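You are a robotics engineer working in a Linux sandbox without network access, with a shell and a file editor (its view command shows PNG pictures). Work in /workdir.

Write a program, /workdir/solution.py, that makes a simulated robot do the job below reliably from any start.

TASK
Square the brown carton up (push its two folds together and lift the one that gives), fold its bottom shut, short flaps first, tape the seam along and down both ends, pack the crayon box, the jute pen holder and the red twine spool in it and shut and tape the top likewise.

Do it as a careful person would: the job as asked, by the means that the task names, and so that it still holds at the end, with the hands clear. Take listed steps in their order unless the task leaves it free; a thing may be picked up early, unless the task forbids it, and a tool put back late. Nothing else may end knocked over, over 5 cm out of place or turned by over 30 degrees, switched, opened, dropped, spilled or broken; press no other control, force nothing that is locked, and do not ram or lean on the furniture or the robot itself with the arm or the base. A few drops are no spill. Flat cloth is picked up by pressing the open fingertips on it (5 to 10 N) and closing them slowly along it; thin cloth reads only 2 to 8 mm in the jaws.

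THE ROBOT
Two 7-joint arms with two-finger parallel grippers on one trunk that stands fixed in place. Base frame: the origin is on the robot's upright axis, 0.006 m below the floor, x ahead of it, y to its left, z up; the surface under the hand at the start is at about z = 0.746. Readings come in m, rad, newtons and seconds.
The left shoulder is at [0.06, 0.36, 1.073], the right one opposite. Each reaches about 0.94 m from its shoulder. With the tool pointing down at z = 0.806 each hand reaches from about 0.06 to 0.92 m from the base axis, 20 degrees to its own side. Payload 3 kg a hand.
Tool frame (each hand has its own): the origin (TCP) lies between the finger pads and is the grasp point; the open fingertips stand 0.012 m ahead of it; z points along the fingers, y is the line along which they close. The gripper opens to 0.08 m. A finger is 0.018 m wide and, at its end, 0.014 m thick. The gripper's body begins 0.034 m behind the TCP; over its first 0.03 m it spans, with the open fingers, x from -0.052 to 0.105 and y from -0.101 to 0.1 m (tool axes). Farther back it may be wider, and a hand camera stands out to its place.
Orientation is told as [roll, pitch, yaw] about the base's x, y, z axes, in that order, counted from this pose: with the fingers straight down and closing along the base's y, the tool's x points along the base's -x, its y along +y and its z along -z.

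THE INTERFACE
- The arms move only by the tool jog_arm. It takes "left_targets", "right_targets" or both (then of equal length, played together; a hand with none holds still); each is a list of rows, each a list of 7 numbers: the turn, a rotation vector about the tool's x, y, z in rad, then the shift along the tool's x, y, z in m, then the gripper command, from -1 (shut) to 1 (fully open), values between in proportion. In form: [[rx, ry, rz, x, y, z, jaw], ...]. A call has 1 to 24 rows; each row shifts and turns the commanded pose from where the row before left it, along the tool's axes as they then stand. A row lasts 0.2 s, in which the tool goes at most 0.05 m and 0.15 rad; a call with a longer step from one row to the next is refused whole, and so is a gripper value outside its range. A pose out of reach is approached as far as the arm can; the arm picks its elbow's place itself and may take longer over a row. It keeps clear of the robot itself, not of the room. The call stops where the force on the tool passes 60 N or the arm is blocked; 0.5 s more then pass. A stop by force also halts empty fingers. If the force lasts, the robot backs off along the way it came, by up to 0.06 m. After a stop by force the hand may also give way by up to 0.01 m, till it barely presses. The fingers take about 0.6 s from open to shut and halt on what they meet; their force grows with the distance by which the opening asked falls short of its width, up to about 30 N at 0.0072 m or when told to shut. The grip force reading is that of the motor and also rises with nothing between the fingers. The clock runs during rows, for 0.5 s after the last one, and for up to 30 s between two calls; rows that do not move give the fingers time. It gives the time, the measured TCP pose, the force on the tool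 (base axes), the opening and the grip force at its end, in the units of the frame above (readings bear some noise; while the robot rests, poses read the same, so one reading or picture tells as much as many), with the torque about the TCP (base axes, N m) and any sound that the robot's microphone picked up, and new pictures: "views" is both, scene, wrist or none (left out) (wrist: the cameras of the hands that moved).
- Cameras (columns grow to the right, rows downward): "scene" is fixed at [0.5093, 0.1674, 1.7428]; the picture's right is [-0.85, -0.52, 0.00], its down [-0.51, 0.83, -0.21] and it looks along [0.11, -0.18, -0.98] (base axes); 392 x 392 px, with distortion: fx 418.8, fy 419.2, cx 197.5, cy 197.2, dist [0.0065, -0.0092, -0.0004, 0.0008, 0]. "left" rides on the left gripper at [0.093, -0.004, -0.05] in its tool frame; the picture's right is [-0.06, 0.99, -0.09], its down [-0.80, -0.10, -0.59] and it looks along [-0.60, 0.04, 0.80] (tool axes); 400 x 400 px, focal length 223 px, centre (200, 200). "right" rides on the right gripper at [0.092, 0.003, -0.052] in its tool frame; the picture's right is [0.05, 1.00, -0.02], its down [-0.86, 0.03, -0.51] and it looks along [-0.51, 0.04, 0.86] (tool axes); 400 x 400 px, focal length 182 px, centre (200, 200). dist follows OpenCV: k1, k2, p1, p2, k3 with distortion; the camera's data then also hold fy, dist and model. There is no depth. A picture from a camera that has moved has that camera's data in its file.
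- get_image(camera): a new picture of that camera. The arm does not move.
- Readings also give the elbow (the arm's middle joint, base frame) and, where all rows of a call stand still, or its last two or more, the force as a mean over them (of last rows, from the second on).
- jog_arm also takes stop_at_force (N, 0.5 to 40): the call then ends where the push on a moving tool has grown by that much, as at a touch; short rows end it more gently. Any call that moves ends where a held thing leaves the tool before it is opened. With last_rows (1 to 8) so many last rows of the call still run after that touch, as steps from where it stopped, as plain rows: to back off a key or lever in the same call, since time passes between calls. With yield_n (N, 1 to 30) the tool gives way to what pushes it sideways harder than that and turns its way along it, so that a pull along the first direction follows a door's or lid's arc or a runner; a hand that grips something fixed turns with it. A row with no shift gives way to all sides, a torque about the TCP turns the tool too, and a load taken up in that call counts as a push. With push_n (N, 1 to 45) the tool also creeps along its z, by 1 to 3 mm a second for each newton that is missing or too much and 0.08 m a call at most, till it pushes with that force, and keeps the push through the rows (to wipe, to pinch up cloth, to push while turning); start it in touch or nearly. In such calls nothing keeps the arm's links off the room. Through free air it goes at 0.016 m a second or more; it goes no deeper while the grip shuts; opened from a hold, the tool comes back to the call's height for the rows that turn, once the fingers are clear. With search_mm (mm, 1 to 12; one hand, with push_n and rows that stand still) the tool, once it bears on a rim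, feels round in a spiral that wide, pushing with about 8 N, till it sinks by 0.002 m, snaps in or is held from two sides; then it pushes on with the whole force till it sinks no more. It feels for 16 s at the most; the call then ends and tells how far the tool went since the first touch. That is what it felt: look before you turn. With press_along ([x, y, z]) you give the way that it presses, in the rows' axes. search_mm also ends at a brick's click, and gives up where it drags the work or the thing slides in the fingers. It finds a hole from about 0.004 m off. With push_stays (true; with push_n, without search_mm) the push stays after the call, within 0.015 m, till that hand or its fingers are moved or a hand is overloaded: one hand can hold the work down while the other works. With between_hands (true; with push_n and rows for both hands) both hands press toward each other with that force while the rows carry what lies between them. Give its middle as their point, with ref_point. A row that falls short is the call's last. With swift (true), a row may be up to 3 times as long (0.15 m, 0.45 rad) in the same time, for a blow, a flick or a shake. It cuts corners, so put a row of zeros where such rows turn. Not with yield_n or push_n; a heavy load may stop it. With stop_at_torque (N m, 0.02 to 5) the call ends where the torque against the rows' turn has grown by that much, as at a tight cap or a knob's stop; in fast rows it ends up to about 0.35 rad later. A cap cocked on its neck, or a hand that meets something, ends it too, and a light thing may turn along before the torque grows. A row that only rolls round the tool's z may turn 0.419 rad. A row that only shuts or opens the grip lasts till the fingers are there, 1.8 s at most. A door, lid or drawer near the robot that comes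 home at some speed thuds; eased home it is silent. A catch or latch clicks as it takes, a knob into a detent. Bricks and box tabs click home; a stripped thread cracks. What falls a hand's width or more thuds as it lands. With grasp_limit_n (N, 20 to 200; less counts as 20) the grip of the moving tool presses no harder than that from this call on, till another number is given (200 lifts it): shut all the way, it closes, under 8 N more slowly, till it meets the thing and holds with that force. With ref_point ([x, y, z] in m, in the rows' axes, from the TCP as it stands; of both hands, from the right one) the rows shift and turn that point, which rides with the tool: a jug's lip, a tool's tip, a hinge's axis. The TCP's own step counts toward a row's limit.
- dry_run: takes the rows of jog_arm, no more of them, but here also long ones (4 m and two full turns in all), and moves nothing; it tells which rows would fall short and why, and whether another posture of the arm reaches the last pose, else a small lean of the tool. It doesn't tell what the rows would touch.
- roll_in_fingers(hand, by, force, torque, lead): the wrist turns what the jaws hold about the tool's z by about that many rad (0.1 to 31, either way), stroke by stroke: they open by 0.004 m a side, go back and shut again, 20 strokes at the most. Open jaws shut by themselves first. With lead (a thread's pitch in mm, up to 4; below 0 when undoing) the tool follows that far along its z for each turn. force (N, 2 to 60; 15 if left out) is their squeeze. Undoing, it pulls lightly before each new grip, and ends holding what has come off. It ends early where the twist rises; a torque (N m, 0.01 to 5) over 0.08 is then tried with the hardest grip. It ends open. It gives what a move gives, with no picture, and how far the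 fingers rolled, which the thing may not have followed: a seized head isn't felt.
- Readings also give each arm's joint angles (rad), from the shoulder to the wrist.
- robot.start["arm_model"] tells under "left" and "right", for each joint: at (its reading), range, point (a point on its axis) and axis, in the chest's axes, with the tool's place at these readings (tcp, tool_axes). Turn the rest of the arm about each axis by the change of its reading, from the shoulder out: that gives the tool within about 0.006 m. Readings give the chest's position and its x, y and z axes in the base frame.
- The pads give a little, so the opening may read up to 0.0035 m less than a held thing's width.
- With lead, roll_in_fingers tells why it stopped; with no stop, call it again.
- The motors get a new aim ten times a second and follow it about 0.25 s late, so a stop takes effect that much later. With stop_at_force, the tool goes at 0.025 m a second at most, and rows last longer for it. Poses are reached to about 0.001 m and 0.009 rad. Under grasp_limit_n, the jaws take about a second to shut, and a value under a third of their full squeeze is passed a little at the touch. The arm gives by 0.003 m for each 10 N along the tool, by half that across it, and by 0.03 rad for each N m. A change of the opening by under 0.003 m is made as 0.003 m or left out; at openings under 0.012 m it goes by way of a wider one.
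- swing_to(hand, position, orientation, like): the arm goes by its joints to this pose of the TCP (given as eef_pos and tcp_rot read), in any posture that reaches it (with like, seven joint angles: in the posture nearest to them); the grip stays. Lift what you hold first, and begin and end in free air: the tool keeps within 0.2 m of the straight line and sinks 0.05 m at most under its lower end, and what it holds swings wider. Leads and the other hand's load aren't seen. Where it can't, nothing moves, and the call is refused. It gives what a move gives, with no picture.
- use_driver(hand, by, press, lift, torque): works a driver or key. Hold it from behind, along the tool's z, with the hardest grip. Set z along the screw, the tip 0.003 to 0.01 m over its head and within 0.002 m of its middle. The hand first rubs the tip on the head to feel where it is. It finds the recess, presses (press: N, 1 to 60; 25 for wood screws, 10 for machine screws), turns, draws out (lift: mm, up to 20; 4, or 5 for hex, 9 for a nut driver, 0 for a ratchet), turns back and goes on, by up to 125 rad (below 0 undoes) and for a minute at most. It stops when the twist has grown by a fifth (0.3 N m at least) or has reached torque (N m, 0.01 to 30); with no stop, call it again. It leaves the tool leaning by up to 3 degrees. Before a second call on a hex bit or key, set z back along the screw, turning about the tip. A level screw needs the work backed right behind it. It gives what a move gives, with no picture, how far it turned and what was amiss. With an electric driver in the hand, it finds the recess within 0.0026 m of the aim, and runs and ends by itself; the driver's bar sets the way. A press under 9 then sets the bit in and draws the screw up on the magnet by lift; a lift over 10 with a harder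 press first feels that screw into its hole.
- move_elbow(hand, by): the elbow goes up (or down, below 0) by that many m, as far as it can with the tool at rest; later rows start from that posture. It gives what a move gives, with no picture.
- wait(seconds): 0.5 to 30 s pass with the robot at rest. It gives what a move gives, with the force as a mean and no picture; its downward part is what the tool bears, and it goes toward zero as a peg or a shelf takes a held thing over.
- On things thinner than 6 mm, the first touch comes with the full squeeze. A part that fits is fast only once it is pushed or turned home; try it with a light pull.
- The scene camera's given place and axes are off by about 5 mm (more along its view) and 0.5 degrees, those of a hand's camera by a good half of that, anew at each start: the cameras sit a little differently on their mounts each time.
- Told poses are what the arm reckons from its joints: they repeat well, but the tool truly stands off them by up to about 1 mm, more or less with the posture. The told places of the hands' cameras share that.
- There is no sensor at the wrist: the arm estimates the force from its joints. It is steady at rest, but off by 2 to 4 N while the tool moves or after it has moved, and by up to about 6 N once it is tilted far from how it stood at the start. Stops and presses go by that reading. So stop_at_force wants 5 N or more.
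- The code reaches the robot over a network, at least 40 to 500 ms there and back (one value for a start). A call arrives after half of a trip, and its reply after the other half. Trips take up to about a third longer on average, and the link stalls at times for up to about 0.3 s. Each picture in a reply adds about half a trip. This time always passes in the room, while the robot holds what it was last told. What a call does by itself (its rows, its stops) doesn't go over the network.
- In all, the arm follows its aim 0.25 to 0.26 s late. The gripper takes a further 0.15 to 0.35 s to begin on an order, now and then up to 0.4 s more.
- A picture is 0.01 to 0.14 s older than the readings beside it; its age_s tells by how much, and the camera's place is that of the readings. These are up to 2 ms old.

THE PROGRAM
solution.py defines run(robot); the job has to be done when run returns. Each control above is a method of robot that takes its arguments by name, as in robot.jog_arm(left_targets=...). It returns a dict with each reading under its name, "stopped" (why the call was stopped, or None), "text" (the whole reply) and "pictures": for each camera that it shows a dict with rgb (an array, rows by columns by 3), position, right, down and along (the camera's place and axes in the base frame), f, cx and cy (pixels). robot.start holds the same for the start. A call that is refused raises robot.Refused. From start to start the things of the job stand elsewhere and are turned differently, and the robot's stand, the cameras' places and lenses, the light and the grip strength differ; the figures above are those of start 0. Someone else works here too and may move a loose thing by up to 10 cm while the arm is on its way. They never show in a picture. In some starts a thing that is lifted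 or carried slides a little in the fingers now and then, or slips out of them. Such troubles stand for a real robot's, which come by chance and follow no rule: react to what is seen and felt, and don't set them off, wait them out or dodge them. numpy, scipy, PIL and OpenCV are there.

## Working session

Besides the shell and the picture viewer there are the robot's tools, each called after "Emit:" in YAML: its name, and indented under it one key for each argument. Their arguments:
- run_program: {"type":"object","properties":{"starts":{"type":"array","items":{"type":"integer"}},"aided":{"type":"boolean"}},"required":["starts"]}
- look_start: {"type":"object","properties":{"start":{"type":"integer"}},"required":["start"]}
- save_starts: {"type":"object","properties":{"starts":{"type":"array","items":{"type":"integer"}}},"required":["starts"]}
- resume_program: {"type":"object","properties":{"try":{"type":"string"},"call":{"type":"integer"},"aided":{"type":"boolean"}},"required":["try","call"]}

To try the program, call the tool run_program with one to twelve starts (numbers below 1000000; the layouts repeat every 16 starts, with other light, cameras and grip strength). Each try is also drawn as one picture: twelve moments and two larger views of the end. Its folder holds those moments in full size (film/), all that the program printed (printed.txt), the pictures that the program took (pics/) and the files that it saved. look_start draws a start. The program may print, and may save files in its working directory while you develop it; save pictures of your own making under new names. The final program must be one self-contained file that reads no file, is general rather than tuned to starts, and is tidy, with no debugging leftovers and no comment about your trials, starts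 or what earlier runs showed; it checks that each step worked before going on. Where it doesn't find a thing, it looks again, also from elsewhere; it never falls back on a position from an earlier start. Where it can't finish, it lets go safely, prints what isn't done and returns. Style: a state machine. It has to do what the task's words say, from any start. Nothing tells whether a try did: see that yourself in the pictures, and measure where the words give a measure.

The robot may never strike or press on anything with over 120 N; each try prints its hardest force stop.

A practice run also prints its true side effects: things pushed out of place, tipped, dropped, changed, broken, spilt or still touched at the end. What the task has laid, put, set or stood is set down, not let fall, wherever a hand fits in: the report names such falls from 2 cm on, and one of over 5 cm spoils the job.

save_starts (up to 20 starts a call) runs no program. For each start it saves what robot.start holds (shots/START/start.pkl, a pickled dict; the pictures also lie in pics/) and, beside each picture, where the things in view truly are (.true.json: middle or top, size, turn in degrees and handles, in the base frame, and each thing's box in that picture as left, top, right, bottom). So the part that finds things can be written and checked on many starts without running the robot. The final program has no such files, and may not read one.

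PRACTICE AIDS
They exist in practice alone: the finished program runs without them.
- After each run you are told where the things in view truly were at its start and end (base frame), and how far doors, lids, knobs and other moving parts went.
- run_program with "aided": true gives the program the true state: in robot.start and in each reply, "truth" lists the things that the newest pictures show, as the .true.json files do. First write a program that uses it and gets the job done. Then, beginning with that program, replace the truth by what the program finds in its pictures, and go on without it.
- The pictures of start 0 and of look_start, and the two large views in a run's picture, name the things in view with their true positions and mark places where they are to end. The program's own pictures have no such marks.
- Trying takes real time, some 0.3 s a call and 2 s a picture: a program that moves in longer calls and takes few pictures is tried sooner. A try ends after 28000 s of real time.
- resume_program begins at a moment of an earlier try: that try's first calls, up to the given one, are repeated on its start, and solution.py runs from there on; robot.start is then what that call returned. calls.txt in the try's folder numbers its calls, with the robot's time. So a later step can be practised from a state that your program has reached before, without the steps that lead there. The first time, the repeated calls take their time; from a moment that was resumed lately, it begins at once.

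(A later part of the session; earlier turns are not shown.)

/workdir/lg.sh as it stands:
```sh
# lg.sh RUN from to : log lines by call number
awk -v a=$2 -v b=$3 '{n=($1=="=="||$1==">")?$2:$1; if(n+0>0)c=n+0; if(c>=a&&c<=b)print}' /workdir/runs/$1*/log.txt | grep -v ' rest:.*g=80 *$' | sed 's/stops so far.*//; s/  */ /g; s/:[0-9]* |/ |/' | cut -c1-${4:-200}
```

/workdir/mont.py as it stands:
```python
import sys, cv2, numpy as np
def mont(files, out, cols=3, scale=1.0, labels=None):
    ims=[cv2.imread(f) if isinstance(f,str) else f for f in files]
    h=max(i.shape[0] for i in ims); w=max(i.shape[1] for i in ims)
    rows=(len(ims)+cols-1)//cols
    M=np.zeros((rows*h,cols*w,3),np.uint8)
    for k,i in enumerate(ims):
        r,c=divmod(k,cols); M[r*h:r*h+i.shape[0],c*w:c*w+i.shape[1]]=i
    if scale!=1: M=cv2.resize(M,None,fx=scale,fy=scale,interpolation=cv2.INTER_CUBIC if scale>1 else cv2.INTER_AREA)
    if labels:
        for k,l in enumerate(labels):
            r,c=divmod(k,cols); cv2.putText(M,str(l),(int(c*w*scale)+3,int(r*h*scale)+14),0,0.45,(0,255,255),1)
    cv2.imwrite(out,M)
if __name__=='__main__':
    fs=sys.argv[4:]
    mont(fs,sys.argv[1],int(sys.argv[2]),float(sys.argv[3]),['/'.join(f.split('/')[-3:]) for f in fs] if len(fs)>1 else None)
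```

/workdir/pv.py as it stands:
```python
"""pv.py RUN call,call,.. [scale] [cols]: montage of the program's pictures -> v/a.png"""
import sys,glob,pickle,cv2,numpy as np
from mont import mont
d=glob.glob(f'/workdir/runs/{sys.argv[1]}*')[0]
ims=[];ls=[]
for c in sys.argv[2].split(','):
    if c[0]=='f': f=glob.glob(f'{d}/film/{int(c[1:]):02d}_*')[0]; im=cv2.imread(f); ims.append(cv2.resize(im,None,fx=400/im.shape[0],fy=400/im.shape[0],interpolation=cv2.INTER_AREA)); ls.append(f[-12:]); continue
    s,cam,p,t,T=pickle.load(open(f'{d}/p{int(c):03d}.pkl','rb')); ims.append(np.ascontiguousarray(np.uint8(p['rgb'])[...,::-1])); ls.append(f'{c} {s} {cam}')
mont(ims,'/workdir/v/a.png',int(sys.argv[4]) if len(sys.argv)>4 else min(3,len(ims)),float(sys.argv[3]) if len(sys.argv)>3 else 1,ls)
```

```bash
cd /workdir && ls runs | tail -14; cat runs/106_start121/printed.txt | tail -30; cat runs/106_start121/calls.txt | tail -62 | cut -c1-200
```

```text
104_start107
105_start107
106_start117
106_start118
106_start119
106_start121
106_start122
106_start123
106_start124
106_start125
106_start126
106_start127
106_start128
106_start184
1 2.2 s jog_arm
2 2.4 s get_image
3 2.7 s get_image
4 3.1 s get_image
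5 7.3 s jog_arm
6 9.1 s swing_to
7 10.2 s swing_to
8 10.4 s get_image
9 10.6 s get_image
10 19.2 s jog_arm
11 23.1 s jog_arm
12 25.6 s jog_arm
13 28.1 s jog_arm
14 32.7 s jog_arm
15 33.6 s jog_arm
16 34.5 s jog_arm
17 36.1 s jog_arm
18 36.3 s get_image
19 36.6 s get_image
20 37.0 s get_image
21 41.1 s jog_arm
22 42.8 s swing_to
23 43.8 s swing_to
24 44.0 s get_image
25 44.3 s get_image
26 48.8 s jog_arm
27 49.7 s jog_arm
28 52.2 s jog_arm
29 52.4 s get_image
30 52.7 s get_image
31 53.1 s get_image
32 56.5 s jog_arm
33 57.4 s swing_to
34 58.3 s swing_to
35 58.4 s get_image
36 58.7 s get_image
37 63.1 s jog_arm
38 64.0 s jog_arm
39 66.6 s jog_arm
40 66.8 s get_image
41 67.0 s get_image
42 67.4 s get_image
43 70.9 s jog_arm
44 71.8 s swing_to
45 72.7 s swing_to
46 72.9 s get_image
47 73.2 s get_image
48 77.5 s jog_arm
49 78.4 s jog_arm
50 80.9 s jog_arm
51 81.0 s get_image
52 81.3 s get_image
53 81.8 s get_image
54 85.2 s jog_arm
55 86.1 s swing_to
56 87.0 s swing_to
57 87.2 s get_image
58 87.5 s get_image
59 91.7 s jog_arm
60 92.6 s jog_arm
```

```bash
cd /workdir && sed -n 1,200p src/g_job.py; ls runs/106_start121 runs/106_start121/pics | head -70; cat runs/106_start121/printed.txt
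```

```text
ROLLER, LEG, FAR_PITCH, NEAR_PITCH = vec(GUN_GRIP - GUN_ROLLER[0], GUN_ROLLER[1], 0), 0.044, -36, 66


class Job:
    """The job as a state machine: each state is a method that does one step, checks it and gives the next state."""

    def __init__(self, robot):
        self.hands, self.room = Hands(robot), Room()
        self.carton = self.gun_home = self.held = self.lost = None
        self.taped, self.setbacks = set(), Counter()
        self.lookouts = cycle([(0.36, 0.27, 1.2), (0.4, 0.22, 1.14), (0.32, 0.32, 1.15)])

    # Looking

    def rest(self, place, height, bearings=(130, -130)):
        """Both hands go to either side above a place, and give their views of it."""
        poses = {hand: Frame(place.point + 0.2 * outward + height * Z, leaning(outward, 5, outward), OPEN)
                 for hand, outward in zip(HANDS, (toward(place.yaw + angle) for angle in bearings))}
        with suppress(Shortfall):
            self.hands.move({hand: [pose] for hand, pose in poses.items()})
        for hand, pose in poses.items():
            self.hands.relax(hand, pose)
        self.hands.trail.clear()
        return [self.hands.view(hand) for hand in HANDS]

    def stand_back(self):
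        """Raises the hands out of the scene camera's way, to another place each time."""
        x, y, z = next(self.lookouts)
        self.hands.both(lambda side: [Frame((x, side * y, z), DOWN, OPEN)])
        self.hands.trail.clear()

    def make_way(self, hand):
        """Takes the other hand out of this one's way."""
        other, side = next(pair for pair in HANDS.items() if pair[0] != hand)
        self.hands.one(other, Frame((0.35, side * 0.27, 1.08), self.hands.aim[other].axes))

    def see_flat(self):
        room = self.room
        views = self.rest(Place(room.flat.point, room.flat.yaw / 2), 0.3)
        score, place = search(views, FLAT, room.flat, square_grid(0.13, 0.13, 0.012), 0.012, 45, 5)[0]
        if score < 0.25:
            raise Setback("the flat carton is not where it was")
        shift, room.flat = place.distance(room.flat), place
        return shift

    def see_carton(self, views=None, **expected):
        carton = replace(self.carton, **expected)
        for bearings in ((130, -130), (90, -90), (160, -50)):
            score, seen = carton.fitted(views or self.rest(carton.place, 0.34 if carton.upright else 0.4, bearings))
            if score > 0.26:
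                self.carton = seen
                return seen
            views = None
        raise Setback("the carton does not stand as it should")

    def see_thing(self, thing, span=0.13):
        """Looks for a thing near where it was, from where its hand is, and tells whether it is there."""
        views = [self.hands.view(thing.hand)]
        shifts = square_grid(span, span, 0.008)
        near = thing.find(views, thing.place, square_grid(0.016, 0.016, 0.008), 0.008)
        far = thing.find(views, thing.place, shifts[self.room.clearance(thing.place.world(shifts), thing) > 0.015], 0.008)
        score, place = far if far[0] > near[0] + 0.08 * (near[0] > thing.sure) else near
        if score > thing.sure:
            place, thing.sizes = polish(views, thing.shape, place, type(thing).sizes, thing.slack)
            thing.place = Place(place.point, place.yaw if thing.period else thing.place.yaw)
        return score > thing.sure

    def seek(self, forms, views, near=None, beside=None):
        """The score, place and form of the best match on the table, near a place or else where beside(spots) > 0."""
        room, step = self.room, 0.024 if forms[0] is self.room.gun else 0.012
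        bodies = [room.leaflet.world(LEAFLET[:, :3]), *(thing.hull() for thing in room.others(forms[0]))]
        for view, body in product(views, bodies + ([self.carton.hull()] if self.carton else [])):
            view.hide(body)
        middle = near or room.table.moved(0.28)
        shifts = square_grid(0.17, 0.17, step) if near else square_grid(0.29, TABLE_HALF, step)
        free = room.clearance(middle.world(shifts), forms[0]) > 0.015
        if beside:
            free &= beside(middle.world(shifts)) > 0
        return max(((*form.find(views, middle, shifts[free], step), form) for form in forms), key=lambda found: found[0])

    def look_down(self, place):
        """Two views of a place from the nearer hand, turned two ways."""
        hand = self.room.nearer_hand(place.point)
        self.make_way(hand)
        for camera in (HANDS[hand] * Y, -X):
            self.hands.one(hand, Frame(self.room.lookout(hand, place.point), tool_axes(-Z, camera), OPEN))
            yield self.hands.view(hand)

    def hunt(self, thing):
        """Looks for a thing where it was last and then all over the table, and gives it as it lies, if it is found."""
        forms, tried = [thing, *thing.tumbles()], []
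        place = Place((*thing.place.point[:2], self.room.table.point[2]))
        for _ in range(4):
            if tried:
                self.stand_back()
                views = [View(self.hands.picture("scene")), *map(self.hands.view, HANDS)]
                place = self.seek(forms, views, beside=lambda spots: np.linalg.norm(spots[:, None] - tried, axis=2).min(1) - 0.06)[1]
            tried.append(place.point)
            score, place, form = self.seek(forms, list(self.look_down(place)), near=place)
            self.hands.trail.clear()
            if score > form.sure:
                thing.place = form.place = place
                return form
        return None

    # Getting ready

    def survey(self):
        hands, room = self.hands, self.room
        start = hands.robot.start["pictures"]
        shots = {hand: [(View(start[hand]), hands.pose(hand))] for hand in HANDS}
        self.stand_back()
        views = [View(hands.picture("scene"))]
        for hand in HANDS:
            picture = hands.picture(hand)
            hands.mount_error[hand] = mount_error(shots[hand] + [(View(picture), hands.pose(hand))])
            views.append(View(picture, hands.pose(hand), hands.mount_error[hand]))
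        score, flat = search(views, FLAT, Place((0.58, 0, 0.74)), square_grid(0.24, 0.62, 0.024), 0.024, 72, 8, 20)[0]
        views += self.rest(Place(flat.point, bearing(flat.point)), 0.36)
        near = square_grid(0.03, 0.03, 0.006)
        score, flat = max((search(views[1:], FLAT, flat.moved(z=z), near, 0.006, 6, 2, 1)[0]
                           for z in np.arange(-0.03, 0.031, 0.004)), key=lambda pair: pair[0])
        if score < 0.25:
            raise Setback("the flat carton is not to be seen")
        room.flat = flat
        front = Place(flat.point, bearing(flat.point)).moved(-0.2)
        room.table = search(views, TABLE, front, square_grid(0.2, 0.3, 0.03), 0.03, 36, 4, 20)[0][1]
        room.leaflet = search(views, LEAFLET, room.table.moved(0.42), square_grid(0.18, 0.36, 0.024), 0.024, 42, 7, 20)[0][1]
        for thing in room.loose:
            score, thing.place, _ = self.seek([thing], views, beside=room.from_flat)
            if score < thing.sure / 2:
                raise Setback(f"the {thing.name} is not to be seen")
        return self.feel_table

    def feel_table(self):
        hands, room = self.hands, self.room
        self.stand_back()
        hand, spot = room.bare_spot()
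        pose = Frame(spot + TIP * Z, DOWN, 0.02)
        hands.one(hand, pose.shifted(0.2 * Z), pose.shifted(0.015 * Z))
        if not hands.one(hand, pose.shifted(-0.015 * Z), step=0.002, stop_at_force=6):
            raise Setback("the table is not where it was seen")
        room.set_height(hands.pose(hand).point[2] - TIP)
        hands.one(hand, pose.shifted(0.25 * Z))
        self.gun_home = room.gun.place
        room.choose_work_place()
        return self.make_room

    def make_room(self):
        room = self.room
        for thing in (room.gun, room.holder, room.spool, room.box):
            if room.in_the_way(thing):
                self.park(thing)
                if room.in_the_way(thing):
                    raise Setback(f"there is no room for the {thing.name}")
                return self.make_room
        return self.slide

    def slide(self):
        """The hands slide the flat carton by its folds to where it is squared."""
        room = self.room
        if self.see_flat() > 0.03:
            return self.make_room
        if room.flat.near(room.squaring, 0.012, 3):
            return self.square
        used, x, way = next(room.slides())
        if len(used) == 1:
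            self.make_way(used[0])

        def hold(side, off, height):
            axes = leaning(side * Y, 7, -X)
            return Frame(vec(x, side * (FLAT_HALF + off), height) - axes @ (0, side * OPEN / 2, TIP), axes, OPEN)

        def through(*stations, **pace):
            self.hands.move({hand: [carried(place, hold(HANDS[hand], *how)) for place, *how in stations] for hand in used}, **pace)

        through((way[0], 0.008, 0.13), (way[0], 0.008, 0.025))
        through((way[0], 0.008, 0.002), (way[0], -0.004, 0.002), step=0.005)
        through(*((place, -0.004, 0.002) for place in way[1:]), (way[-1], 0.008, 0.006), (way[-1], 0.008, 0.1),
                step=0.015, spin=0.08)
        room.flat = way[-1]
        return self.slide

    # Picking and placing

    def clearance(self, points, thing):
        return np.minimum(self.room.clearance(points, thing), self.carton.distance(points) if self.carton else 1)

    def hand_clearance(self, pose, thing):
        wrist, (centres, radii) = pose.at(z=-WRIST), hand_balls(pose)
        forearm = self.carton.distance(self.room.forearm(thing.hand, wrist)) - 0.08 if self.carton else 1
        return min(*(self.clearance(centres, thing) - radii), self.room.wrist_room(wrist), forearm)

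    def choose_grip(self, thing, grips):
        """The grip, if any, that has room and comes most easily to the thing's hand."""
        def cost(grip):
            pose = carried(thing.place, grip)
            return 30 * max(0.015 - self.hand_clearance(pose, thing), 0) + (twist(thing.hand, pose.axes) / 250) ** 2 + grip.axes[2, 2]

        for grip in sorted(grips, key=cost):
runs/106_start121:
calls.txt
film
film.png
joints.txt
log.txt
p002.pkl
p003.pkl
p004.pkl
p008.pkl
p009.pkl
p018.pkl
p019.pkl
p020.pkl
p024.pkl
p025.pkl
p029.pkl
p030.pkl
p031.pkl
p035.pkl
p036.pkl
p040.pkl
p041.pkl
p042.pkl
p046.pkl
p047.pkl
p051.pkl
p052.pkl
p053.pkl
p057.pkl
p058.pkl
pics
printed.txt
s000_survey.pkl
s009_feel_table.pkl
s016_recover.pkl
s016_survey.pkl
s027_recover.pkl
s027_survey.pkl
s038_recover.pkl
s038_survey.pkl
s049_recover.pkl
s049_survey.pkl
solution.py

runs/106_start121/pics:
000_left.json
000_left.png
000_right.json
000_right.png
000_scene.json
000_scene.png
002_scene.json
002_scene.png
003_left.json
003_left.png
004_right.json
004_right.png
009_left.json
009_left.png
010_right.json
010_right.png
022_scene.json
022_scene.png
023_left.json
023_left.png
024_right.json
024_right.png
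029_left.json
029_left.png
```

```bash
cd /workdir && python3 pv.py 106_start121 2,3,4,8,9,18,19,20,24,25 1.0 5
```

```text
(no output)
```

View /workdir/v/a.png

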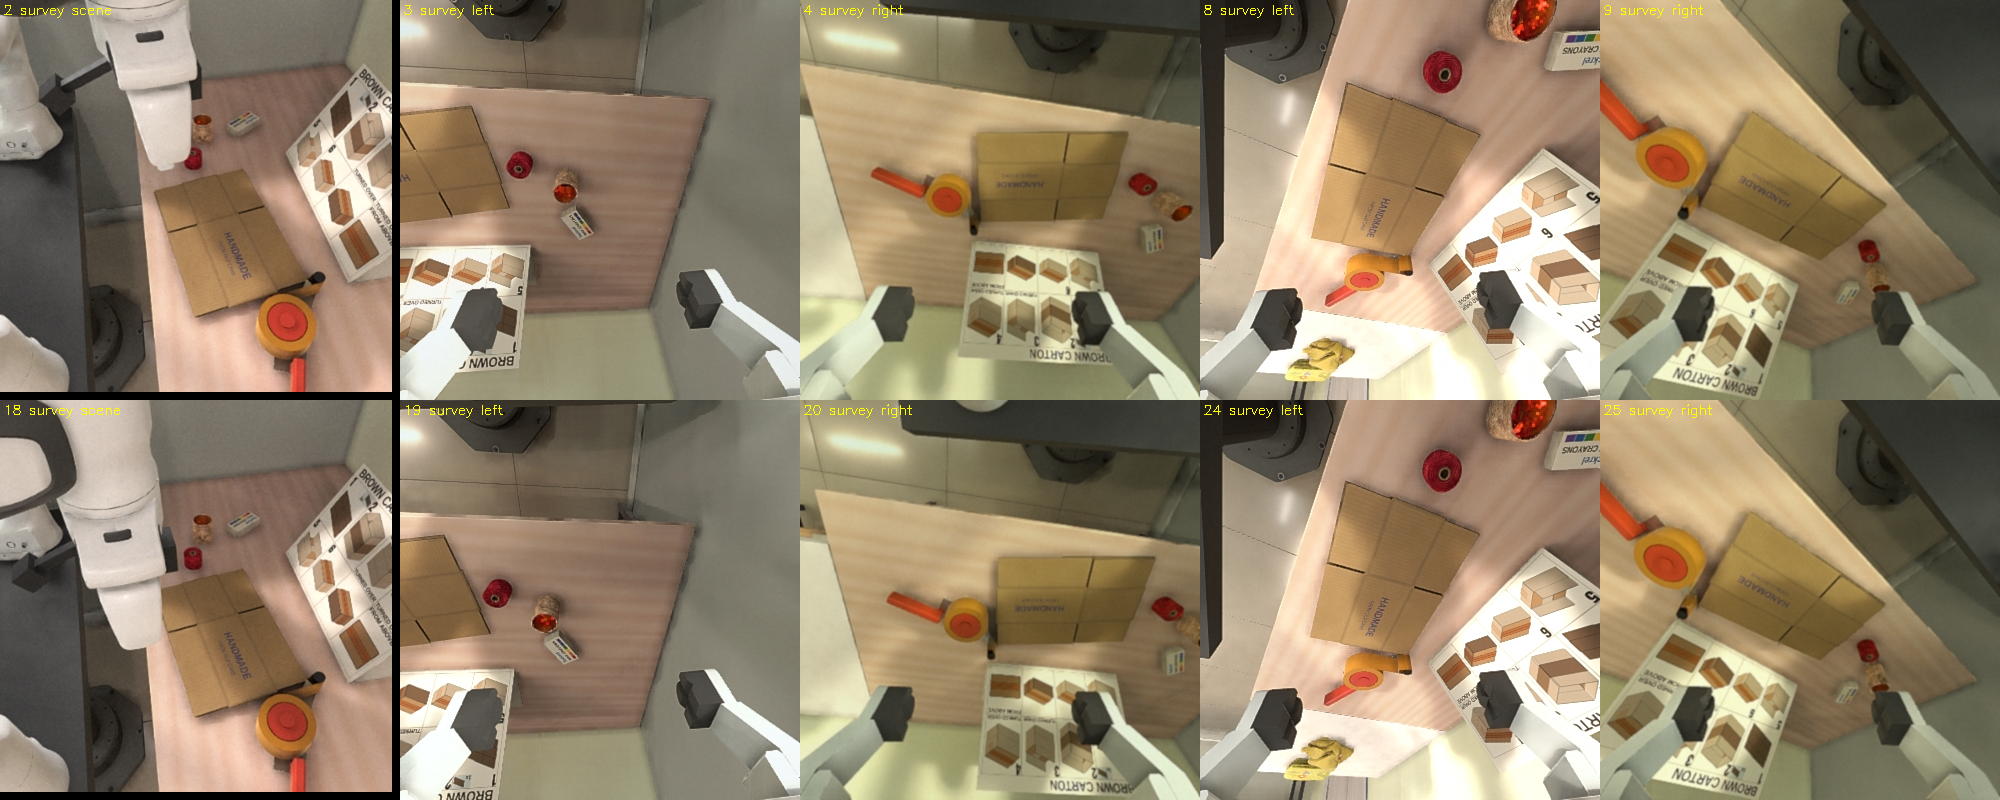

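```bash
cd /workdir && for r in runs/10[1-6]_*; do grep -A4 "== .* feel_table" $r/log.txt | head -0; echo -n "$r "; bash lg.sh $(basename $r) 12 12 220 | grep " 12 " ; done; cat runs/106_start121/printed.txt; grep -n "" runs/106_start121/log.txt | sed -n 1,40p | cut -c1-600
```

```text
runs/101_start100  12 feel_table | r 524,-326,743 e=0,0,20 r=0 F=0,0,1 g=20 T=-0.39 row 7 (right hand): changed by as much as was asked; the com 
runs/101_start101  12 feel_table | l 476,105,755 e=1,0,16 r=0 F=-1,0,2 g=20 T=-0.09 row 9 (left hand): changed by as much as was asked; the comm 
runs/101_start102  12 feel_table | r 457,-456,744 e=0,0,17 r=0 F=-1,1,1 g=20 T=-0.06 row 9 (right hand): changed by as much as was asked; the com 
runs/101_start103  12 feel_table | r 539,-446,748 e=0,-1,13 r=0 F=0,0,2 g=20 T=0.08 row 12 (right hand): changed by as much as was asked; the co 
runs/101_start105  12 feel_table | r 381,-586,753 e=-1,0,18 r=0 F=1,0,1 g=20 T=-0.01 row 8 (right hand): changed by as much as was asked; the com 
runs/101_start152  12 feel_table | r 88,-792,743 e=-1,0,16 r=0 F=1,-2,4 g=20 T=-0.07 row 9 (right hand): changed by as much as was asked; the com 
runs/101_start94  12 feel_table | r 464,-89,752 e=0,0,16 r=0 F=-1,1,2 g=21 T=-0.14 row 9 (right hand): changed by as much as was asked; the com 
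runs/101_start95  12 feel_table | r 616,-491,745 e=1,0,18 r=0 F=0,-1,2 g=20 T=0.00 row 8 (right hand): changed by as much as was asked; the com 
runs/101_start96  12 feel_table | r 500,-575,759 e=-1,0,12 r=0 F=-2,1,2 g=20 T=0.05 row 12 (right hand): changed by as much as was asked; the co 
runs/101_start97  12 feel_table | r 522,-517,760 e=1,0,17 r=0 F=-1,0,2 g=20 T=0.11 row 9 (right hand): changed by as much as was asked; the com 
runs/101_start98  12 feel_table | l 544,382,749 e=0,0,18 r=0 F=-1,1,4 g=20 T=-0.05 row 9 (left hand): changed by as much as was asked; the comm 
runs/101_start99  12 feel_table | r 524,-65,749 e=0,-1,18 r=0 F=-1,0,1 g=20 T=-0.00 row 8 (right hand): changed by as much as was asked; the com 
runs/102_start98 runs/103_start106  12 feel_table | r 546,-348,750 e=0,0,19 r=0 F=1,0,0 g=20 T=0.06 row 9 (right hand): changed by as much as was asked; the com 
runs/103_start107  12 feel_table | r 545,-319,751 e=0,0,16 r=0 F=-1,0,0 g=20 T=0.14 row 9 (right hand): changed by as much as was asked; the com 
runs/103_start108  12 feel_table | r 580,-239,753 e=0,0,14 r=0 F=0,0,0 g=20 T=-0.19 row 10 (right hand): changed by as much as was asked; the co 
runs/103_start109  12 feel_table | r 483,-596,756 e=0,0,21 r=0 F=-2,1,1 g=20 T=-0.19 row 7 (right hand): changed by as much as was asked; the com 
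runs/103_start110  12 feel_table | r 474,-107,752 e=0,-1,17 r=0 F=1,0,0 g=21 T=-0.09 row 9 (right hand): changed by as much as was asked; the com 
runs/103_start111  12 feel_table | r 611,-491,745 e=1,0,18 r=0 F=-1,0,-1 g=20 T=-0.24 row 9 (right hand): changed by as much as was asked; the com 
runs/103_start112  12 feel_table | r 499,-577,759 e=0,0,16 r=0 F=0,0,0 g=21 T=-0.19 row 10 (right hand): changed by as much as was asked; the co 
runs/103_start113  12 feel_table | r 527,-500,759 e=0,0,16 r=0 F=0,0,0 g=21 T=-0.14 row 10 (right hand): changed by as much as was asked; the co 
runs/103_start114  12 feel_table | l 540,380,750 e=0,0,15 r=0 F=-2,0,1 g=20 T=0.08 row 11 (left hand): changed by as much as was asked; the com 
runs/103_start115  12 feel_table | r 523,-64,749 e=1,0,18 r=0 F=2,0,1 g=20 T=-0.02 row 9 (right hand): changed by as much as was asked; the com 
runs/103_start116  12 feel_table | r 522,-326,743 e=0,0,16 r=0 F=0,0,0 g=20 T=0.02 row 9 (right hand): changed by as much as was asked; the com 
runs/103_start168  12 feel_table | r 90,-786,744 e=0,0,13 r=0 F=0,2,-1 g=20 T=-0.05 row 12 (right hand): changed by as much as was asked; the co 
runs/104_start107 runs/105_start107 runs/106_start117  12 feel_table | l 483,119,755 e=1,0,20 r=0 F=-1,-1,2 g=20 T=0.07 row 7 (left hand): changed by as much as was asked; the comm 
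runs/106_start118  12 feel_table | r 448,-458,745 e=0,0,14 r=0 F=-1,0,2 g=20 T=0.03 row 11 (right hand): changed by as much as was asked; the co 
runs/106_start119  12 feel_table | r 542,-449,748 e=0,0,17 r=0 F=0,0,1 g=20 T=-0.03 row 8 (right hand): changed by as much as was asked; the com 
runs/106_start121  12 feel_table | r 388,-581,753 e=0,1,14 r=0 F=1,-1,0 g=20 T=-0.01 row 10 (right hand): passed its limit at 60 N (the readings 
runs/106_start122  12 feel_table | r 541,-431,749 e=0,0,14 r=0 F=-1,-1,1 g=20 T=-0.11 row 10 (right hand): changed by as much as was asked; the co 
runs/106_start123  12 feel_table | r 541,-287,751 e=0,0,16 r=0 F=1,-1,1 g=20 T=0.10 row 9 (right hand): changed by as much as was asked; the com 
runs/106_start124  12 feel_table | r 580,-239,753 e=0,0,18 r=0 F=1,0,1 g=20 T=-0.13 row 8 (right hand): changed by as much as was asked; the com 
runs/106_start125  12 feel_table | r 485,-594,756 e=-1,0,17 r=0 F=0,0,1 g=20 T=0.05 row 9 (right hand): changed by as much as was asked; the com 
runs/106_start126  12 feel_table | r 476,-107,751 e=0,0,16 r=0 F=0,0,2 g=20 T=-0.04 row 9 (right hand): changed by as much as was asked; the com 
runs/106_start127  12 feel_table | r 615,-495,745 e=0,0,18 r=0 F=0,0,0 g=20 T=-0.16 row 9 (right hand): changed by as much as was asked; the com 
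runs/106_start128  12 feel_table | r 495,-588,759 e=1,0,16 r=0 F=0,-1,-1 g=20 T=-0.14 row 9 (right hand): changed by as much as was asked; the com 
runs/106_start184  12 feel_table | r 92,-789,744 e=0,1,17 r=0 F=1,1,-1 g=20 T=0.02 row 9 (right hand): changed by as much as was asked; the com 
1:== 0 survey t=0 
2:  1 stand_back:1024 | l 360,270,1199 F=-1,0,0 g=80 | r 360,-269,1200 F=1,-1,0 g=80   
3:  5 rest:1015 | l 413,54,1100 F=0,-2,3 g=80 | r 338,-243,1100 F=0,-1,0 g=80   
4:  > 9 find tape gun 0.51 539,-467,742/65.0
5:  > 9 find twine spool 0.42 485,125,742/-4.4
6:  > 9 find pen holder 0.41 540,222,742/-4.4
7:  > 9 find crayon box 0.26 677,242,742/27.5
8:== 9 feel_table t=10 
9:  10 stand_back:1024 | l 400,220,1140 F=-1,-2,0 g=80 | r 400,-220,1140 F=0,0,-2 g=80   
10:  11 feel_table:1135 | r 388,-581,769 F=-1,1,-1 g=20 T=0.08   
11:  12 feel_table:1136 | r 388,-581,753 e=0,1,14 r=0 F=1,-1,0 g=20 T=-0.01  row 10 (right hand): passed its limit at 60 N (the readings  
12:!! feel_table: stopped in row 10 (right hand): the force on the tool passed its limit at 60 N (the readings are from after the stop); the commanded pose is now the measured one
13:  13 retrace:561 | r 387,-581,769 F=1,0,-1 g=20 T=0.09   
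14:  14 retrace:561 | r 398,-220,1140 F=0,-1,-1 g=80   
15:  15 let_go:1703 | l 400,220,1140 F=1,0,2 g=80   
16:  16 let_go:1703 | r 399,-220,1140 F=0,-1,-1 g=80   
17:== 16 recover t=34 
18:== 16 survey t=34 
19:  17 stand_back:1024 | l 319,320,1150 F=0,-1,2 g=80 | r 319,-320,1150 F=0,0,0 g=80   
20:  21 rest:1015 | l 413,55,1101 F=0,-2,0 g=80 | r 338,-244,1100 F=0,-1,0 g=80   
21:  > 25 find tape gun 0.50 538,-467,742/64.9
22:  > 25 find twine spool 0.07 495,115,742/-4.4
23:!! survey: the twine spool is not to be seen
24:  26 let_go:1703 | l 413,54,1100 F=0,0,2 g=80   
25:  27 let_go:1703 | r 339,-243,1100 F=-1,0,1 g=80   
26:== 27 recover t=50 
27:== 27 survey t=50 
28:  28 stand_back:1024 | l 360,270,1200 F=-2,-2,2 g=80 | r 360,-270,1200 F=1,0,0 g=80   
29:  32 rest:1015 | l 414,53,1100 F=-1,0,2 g=80 | r 339,-243,1100 F=0,-1,0 g=80   
30:  > 36 find tape gun 0.51 538,-467,742/64.9
31:  > 36 find twine spool 0.22 482,128,742/-4.5
32:  > 36 find pen holder 0.07 550,222,742/-4.5
33:!! survey: the pen holder is not to be seen
34:  37 let_go:1703 | l 414,54,1100 F=-1,-1,2 g=80   
35:  38 let_go:1703 | r 339,-243,1100 F=0,0,-1 g=80   
36:== 38 recover t=64 
37:== 38 survey t=64 
38:  39 stand_back:1024 | l 400,220,1140 F=0,-2,1 g=80 | r 400,-220,1140 F=-1,1,1 g=80   
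39:  43 rest:1015 | l 414,53,1100 F=-1,0,2 g=80 | r 338,-243,1100 F=1,-1,1 g=80   
40:  > 47 find tape gun 0.52 541,-469,738/65.2
```

```bash
cd /workdir && cat src/e_hands.py; grep -n "def mount_error" -A28 src/b_vision.py; grep -n "def bare_spot" -A16 src/f_room.py; grep -n "def set_height" -A12 src/f_room.py
```

```text
class Setback(Exception):
    """A step did not go as it should."""


class Shortfall(Setback):
    """A hand did not get to its pose, though it met nothing."""


class Hands:
    """Moves the two hands through poses in the base frame and takes their pictures."""

    POSTURE = [0, 0, 0, 2.2, 0, 1.2, -0.5]

    def __init__(self, robot):
        self.robot, self.state = robot, robot.start
        self.aim = {hand: self.pose(hand) for hand in HANDS}
        self.mount_error = dict.fromkeys(HANDS, np.zeros(3))
        self.heard, self.trail = "", []

    def pose(self, hand):
        axes = Rotation.from_euler("xyz", self.state[hand + "_tcp_rot"]).as_matrix() @ DOWN
        return Frame(self.state[hand + "_eef_pos"], axes, self.state[hand + "_finger_gap"])

    def force(self, hand):
        return np.array(self.state[hand + "_wrist_force"])

    @staticmethod
    def row(start, end):
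        spin = Rotation.from_matrix(start.axes.T @ end.axes).as_rotvec()
        jaw = 1 if end.gap is None else np.clip(2 * end.gap / OPEN - 1, -1, 1)
        return [*map(float, spin), *map(float, start.local(end.point)), float(jaw)]

    def steps(self, ways, step, spin):
        """Divides the hands' ways into equally many short steps."""
        poses = {hand: [self.aim[hand]] for hand in ways}
        for i in range(max(map(len, ways.values()))):
            legs = {hand: (poses[hand][-1], way[min(i, len(way) - 1)]) for hand, way in ways.items()}
            rows = {hand: np.array(self.row(*leg)) for hand, leg in legs.items()}
            count = 1 + int(max(max(np.linalg.norm(r[:3]) / spin, np.linalg.norm(r[3:6]) / step) for r in rows.values()))
            for hand, (start, end) in legs.items():
                poses[hand] += [Frame(start.world(rows[hand][3:6] * k),
                                      start.axes @ Rotation.from_rotvec(rows[hand][:3] * k).as_matrix(),
                                      start.gap if end.gap is None else end.gap)
                                for k in np.arange(1, count + 1) / count]
        return poses

    def move(self, ways, step=0.04, spin=0.14, **options):
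        """Runs the hands along their ways. With stop_at_force it tells whether they touched; other stops are setbacks."""
        for hand, way in ways.items():
            self.unwind(hand, way[0])
        poses = self.steps(ways, step, spin)
        for first in range(0, max(map(len, poses.values())) - 1, 24):
            part = {hand: poses[hand][first:first + 25] for hand in ways}
            rows = {hand + "_targets": [self.row(a, b) for a, b in zip(way, way[1:])] for hand, way in part.items()}
            self.state = self.robot.jog_arm(**rows, **options)
            lines = self.state["text"].splitlines()
            self.heard += " ".join(line for line in lines if line.startswith("heard"))
            stopped = self.state["stopped"] or next((line for line in lines if "leant on" in line), None)
            self.aim.update({hand: way[-1] for hand, way in part.items()})
            astray = [hand for hand in ways if stopped or self.fell_short(hand)]
            for hand in HANDS if self.state["stopped"] else astray:
                self.aim[hand] = self.pose(hand).shifted(0, self.aim[hand].gap)
            for hand in astray:
                reached = np.argmin([np.linalg.norm(pose.point - self.aim[hand].point) for pose in part[hand]])
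                part[hand] = part[hand][:reached + 1]
            self.trail.append(part)
            if stopped and "as much as was asked" in stopped:
                return True
            if astray:
                raise Setback(stopped) if stopped else Shortfall(f"the {astray[0]} hand fell short")
        return False

    def unwind(self, hand, goal):
        """Before a long roll, turns the wrist to the middle of its range, so that it goes the right way round."""
        now = self.aim[hand]
        first, last = (wrap(bearing(pose.axes[:, 0]) - HANDS[hand] * 130) for pose in (now, goal))
        if max(now.axes[2, 2], goal.axes[2, 2]) < -0.6 and first * last < -1 and abs(first - last) > 160:
            self.one(hand, Frame(now.point, turn(Z, -first) @ now.axes))

    def retrace(self):
        """Goes back along the way that the hands came since the trail was last cleared."""
        trail, self.trail = self.trail, []
        for part in trail[::-1]:
            with suppress(Setback):
                self.move({hand: way[::-1] for hand, way in part.items()})
        self.trail = []

    def fell_short(self, hand):
        miss = np.array(self.row(self.pose(hand), self.aim[hand]))
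        give = 0.007 + 0.0007 * np.linalg.norm(self.force(hand))
        return np.linalg.norm(miss[3:6]) > give or np.linalg.norm(miss[:3]) > 0.1

    def one(self, hand, *way, **options):
        return self.move({hand: way}, **options)

    def both(self, way_of, **options):
        """Moves both hands along way_of(side), side being 1 for the left hand and -1 for the right."""
        return self.move({hand: way_of(side) for hand, side in HANDS.items()}, **options)

    def grip(self, hand, gap, **options):
        """Opens or shuts the fingers and gives the opening that they reach."""
        self.one(hand, *[self.aim[hand].shifted(0, gap)] * 3, **options)
        return self.pose(hand).gap

    def reaches(self, hand, *way):
        rows = [self.row(a, b) for a, b in zip((self.aim[hand], *way), way)]
        return "fall short" not in self.robot.dry_run(**{hand + "_targets": rows})["text"]

    def relax(self, hand, pose, posture=POSTURE):
        """Brings a hand that is in free air to a pose, with the arm as near as it gets to a posture."""
        angles = Rotation.from_matrix(pose.axes @ DOWN).as_euler("xyz")
        try:
            self.state = self.robot.swing_to(hand=hand, position=pose.point.tolist(), orientation=angles.tolist(),
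                                             like=list(map(float, posture)))
        except self.robot.Refused:
            return
        self.aim[hand] = pose.shifted(0, self.aim[hand].gap)
        if self.fell_short(hand):
            self.aim[hand] = self.pose(hand).shifted(0, self.aim[hand].gap)

    def raise_elbow(self, hand):
        """Brings in an elbow that has swung out to the side."""
        with suppress(self.robot.Refused):
            self.state = self.robot.move_elbow(hand=hand, by=0.1)
            self.aim[hand] = self.pose(hand).shifted(0, self.aim[hand].gap)

    def roll_upper_arm(self, hand, least=-np.pi, most=np.pi):
        """Rolls the upper arm to within these angles (rad, outward), in short swings so that the hand hardly moves."""
        for _ in range(4):
            joints = np.array(self.state[hand + "_joint angles"])
            lack = np.clip(joints[2], least, most) - joints[2]
            if abs(lack) > 0.1:
                self.relax(hand, self.aim[hand], joints + np.clip(lack, -0.35, 0.35) * vec(-0.8, 0, 1, 0, -0.5, 0, 0))

    def picture(self, camera):
        return self.robot.get_image(camera=camera)["pictures"][camera]

    def view(self, hand):
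        return View(self.picture(hand), self.pose(hand), self.mount_error[hand])


def leaning(outward, lean, camera):
    """Fingers down, the wrist leaning toward `outward` by so many degrees."""
    return turn(np.cross(Z, outward), lean) @ tool_axes(-Z, camera)


def touching(axes, gap, point, normal, fingers=(-1, 1)):
    """The pose in which the given fingertips stand over a point and just touch the plane through it."""
    tips = np.array([(x, side * y, TIP) for side in fingers for x in (-0.009, 0.009)
                     for y in (gap / 2, gap / 2 + 0.014)]) @ axes.T
    middle = tips.mean(0)
    return Frame(point - middle + normal * ((middle - tips) @ normal).max(), axes, gap)


299:    def bare_spot(self):
300-        """A hand, and a spot within its reach where it can touch the table."""
301-        spots = self.flat.world(square_grid(0.3, 0.45, 0.01))
302-        centres, radii = hand_balls(Frame(TIP * Z, DOWN, 0.02))
303-        free = np.min([(self.clearance(spots[:, None] + centres) - radii).min(1),
304-                       self.from_flat(spots) - 0.02, self.from_rim(spots) - 0.02], 0)
305-        merits = {hand: np.minimum(free, 0.04) - 10 * (self.stretch(hand, spots + 0.22 * Z) - 0.5) ** 4 for hand in HANDS}
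306-        hand = max(HANDS, key=lambda hand: merits[hand].max())
307-        return hand, spots[merits[hand].argmax()]
308-
309-    def choose_work_place(self):
310-        """The place and heading for the standing carton that leaves the arms and the tape gun most room.
311-
312-        Rolling the carton over takes more width, and is done farther along the table if the wall is near."""
313-        spots = vec(0.57, -0.1, self.table.point[2]) + square_grid(0.2, 0.45, 0.005)
314-        choices = []
315-        for heading in range(-30, 21, 2):
210:    def set_height(self, z):
211-        for place in (self.table, self.leaflet, self.flat, *(thing.place for thing in self.loose)):
212-            place.point[2] = z
213-
214-    def from_leaflet(self, points):
215-        x, y, z = np.moveaxis(self.leaflet.local(points), -1, 0)
216-        face = (z * LEAFLET_LEAN - x * LEAFLET_TOP) / np.hypot(LEAFLET_LEAN, LEAFLET_TOP)
217-        return np.max([face, np.abs(y) - LEAFLET_HALF, x - LEAFLET_DEPTH, z - LEAFLET_TOP], 0)
218-
219-    def from_rim(self, points):
220-        x, y, _ = np.moveaxis(self.table.local(points), -1, 0)
221-        return np.minimum(x, TABLE_HALF - np.abs(y))
222-
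```

```bash
cd /workdir && grep -n "stop_at_force" src/?_*.py; grep -n "def mount_error" -A30 src/?_*.py | cut -c1-200; sed -n '/def let_go/,$p' src/g_job.py
```

```text
src/e_hands.py:48:        """Runs the hands along their ways. With stop_at_force it tells whether they touched; other stops are setbacks."""
src/g_job.py:141:        if not hands.one(hand, pose.shifted(-0.015 * Z), step=0.002, stop_at_force=6):
src/g_job.py:233:        if hands.one(hand, pose.shifted(0.04 * Z), pose, step=0.005, stop_at_force=8):
src/g_job.py:248:        hands.one(hand, pose.shifted(-deeper * Z, 0), step=0.003, stop_at_force=8)
src/g_job.py:478:        if self.hands.both(arc([*range(first, 45, 15), 50]), step=0.004, stop_at_force=22):
src/g_job.py:720:        if through(place, down[:-1], step=0.01, stop_at_force=20):
src/c_shapes.py:87:def mount_error(shots):
src/c_shapes.py-88-    """How far a hand's camera sits off its told place (tool axes), from (view, tool) pairs of the open fingertips."""
src/c_shapes.py-89-    view, tool = shots[0]
src/c_shapes.py-90-    sight = tool_axes(tool.local(view.origin), Y)
src/c_shapes.py-91-    best = np.zeros(3)
src/c_shapes.py-92-    for step, count, blur in ((0.001, 9, 1), (0.0002, 5, 0)):
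src/c_shapes.py-93-        line = np.arange(-count, count + 1) * step
src/c_shapes.py-94-        shifts = best + np.stack(np.meshgrid(line, line, 2 * line), -1).reshape(-1, 3) @ sight.T
src/c_shapes.py-95-        best = shifts[sum(match([view], PADS, tool, blur, shifts @ tool.axes.T) for view, tool in shots).argmax()]
src/c_shapes.py-96-    return -best
src/c_shapes.py-97-
src/c_shapes.py-98-
    def let_go(self):
        """Takes the hands back out of the work, which also sets down what they hold where it was taken."""
        if self.lost_hold():
            self.lost = self.lost or self.held
            self.lost.place = Place((*self.hands.pose(self.held.hand).point[:2], self.room.table.point[2]))
            self.hands.trail.clear()
        self.hands.retrace()
        self.held = None
        for hand in HANDS:
            pose, clear = self.hands.aim[hand], self.hands.robot.start[hand + "_eef_pos"][2] - 0.05
            with suppress(Setback):
                self.hands.one(hand, pose.shifted(max(clear - pose.point[2], 0) * Z))
        self.hands.trail.clear()

    def set_right(self, thing, form):
        """Takes a tumbled thing to a free place and lets it down on its foot."""
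        def through(at, way, **pace):
            return self.hands.one(form.hand, *(self.room.within_reach(form.hand, carried(at, pose)) for pose in way), **pace)

        up, down = form.ways(self.take(form))
        place = self.room.parking(thing, down[0], down[-1])
        through(form.place, up, step=0.02, spin=0.1)
        through(place, down[:1], step=0.02, spin=0.1)
        if through(place, down[:-1], step=0.01, stop_at_force=20):
            raise Setback(f"the {thing.name} does not lie down")
        self.put(carried(place, down[-1]), place)

    def draw_near(self, form):
        """Drags a gun that lies out of reach a little way toward its home."""
        grip = self.take(form, form.far_grips)
        nearer = Place(form.place.point + 0.09 * toward(bearing(self.gun_home.point - form.place.point)), form.place.yaw)
        self.put(carried(nearer, grip), nearer)

    def retrieve(self):
        """Finds a thing that has slipped out or been moved, and sets it where it can be taken and is out of the way."""
        room, thing = self.room, self.lost
        form = self.hunt(thing)
        if form is None:
            if thing is room.gun or not (self.carton and self.carton.catches(thing.place.point)):
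                raise Setback(f"the {thing.name} is not to be seen")
            room.loose.remove(thing)
        else:
            if thing is not room.gun and room.stretch(thing.hand, thing.place.at(z=0.3)) > 0.78:
                thing.hand = form.hand = room.nearer_hand(thing.place.point)
            self.make_way(thing.hand)
            if not self.choose_grip(form, form.grips()):
                self.draw_near(form)
                return self.retrieve
            if form is not thing:
                self.set_right(thing, form)
                return self.retrieve
            for other in room.loose:
                if room.in_the_way(other) or (other is thing and not self.choose_grip(thing, thing.working_grips())):
                    self.park(other)
        self.lost = None
        return self.recover

    def recover(self):
        """Looks how things stand and gives the state that goes on from there."""
        if self.room.work is None:
            return self.survey
        carton = self.carton and self.see_carton()
        unchecked = carton and carton.shut and carton.side not in self.taped
        if self.lost and not (unchecked and self.setbacks["retrieve"] > 1):
            return self.retrieve
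        if unchecked:
            return self.check_tape
        if carton is None:
            return self.make_room
        if carton.stance == "across":
            return self.turn_along if carton.short_level else self.square_again
        if carton.stance != "along":
            return self.stand_up if carton.stance == "lying" else self.set_upright
        if carton.shut:
            return self.tidy_up if carton.upright else self.tip_on_end
        if carton.upright and self.room.goods:
            return self.spread if max(carton.flaps[LONG]) > -35 else self.pack
        if min(carton.flaps[LONG]) < -20:
            return self.raise_long
        return self.fold_long if carton.short_level or min(carton.flaps[LONG]) > 25 else self.turn_across

    def run(self, state=None):
        state = state or self.survey
        for _ in range(100):
            state = state and self.step(state)
        done = {"squaring the carton": self.carton and self.carton.stance != "lying",
                "shutting and taping the bottom": "bottom" in self.taped,
                **{f"packing the {thing.name}": False for thing in self.room.goods},
                "shutting and taping the top": "top" in self.taped,
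                "putting the tape gun back": self.gun_home is None or self.gun_at_home()}
        print("Done." if all(done.values()) else "Not done: " + ", ".join(step for step in done if not done[step]))

    def step(self, state):
        try:
            return state()
        except Setback as setback:
            print(f"{state.__name__}: {setback}")
            self.setbacks[state.__name__] += 0.5 if self.lost_hold() else 1
            self.let_go()
            return self.recover if self.setbacks[state.__name__] < 4 else None


def run(robot):
    Job(robot).run()
```

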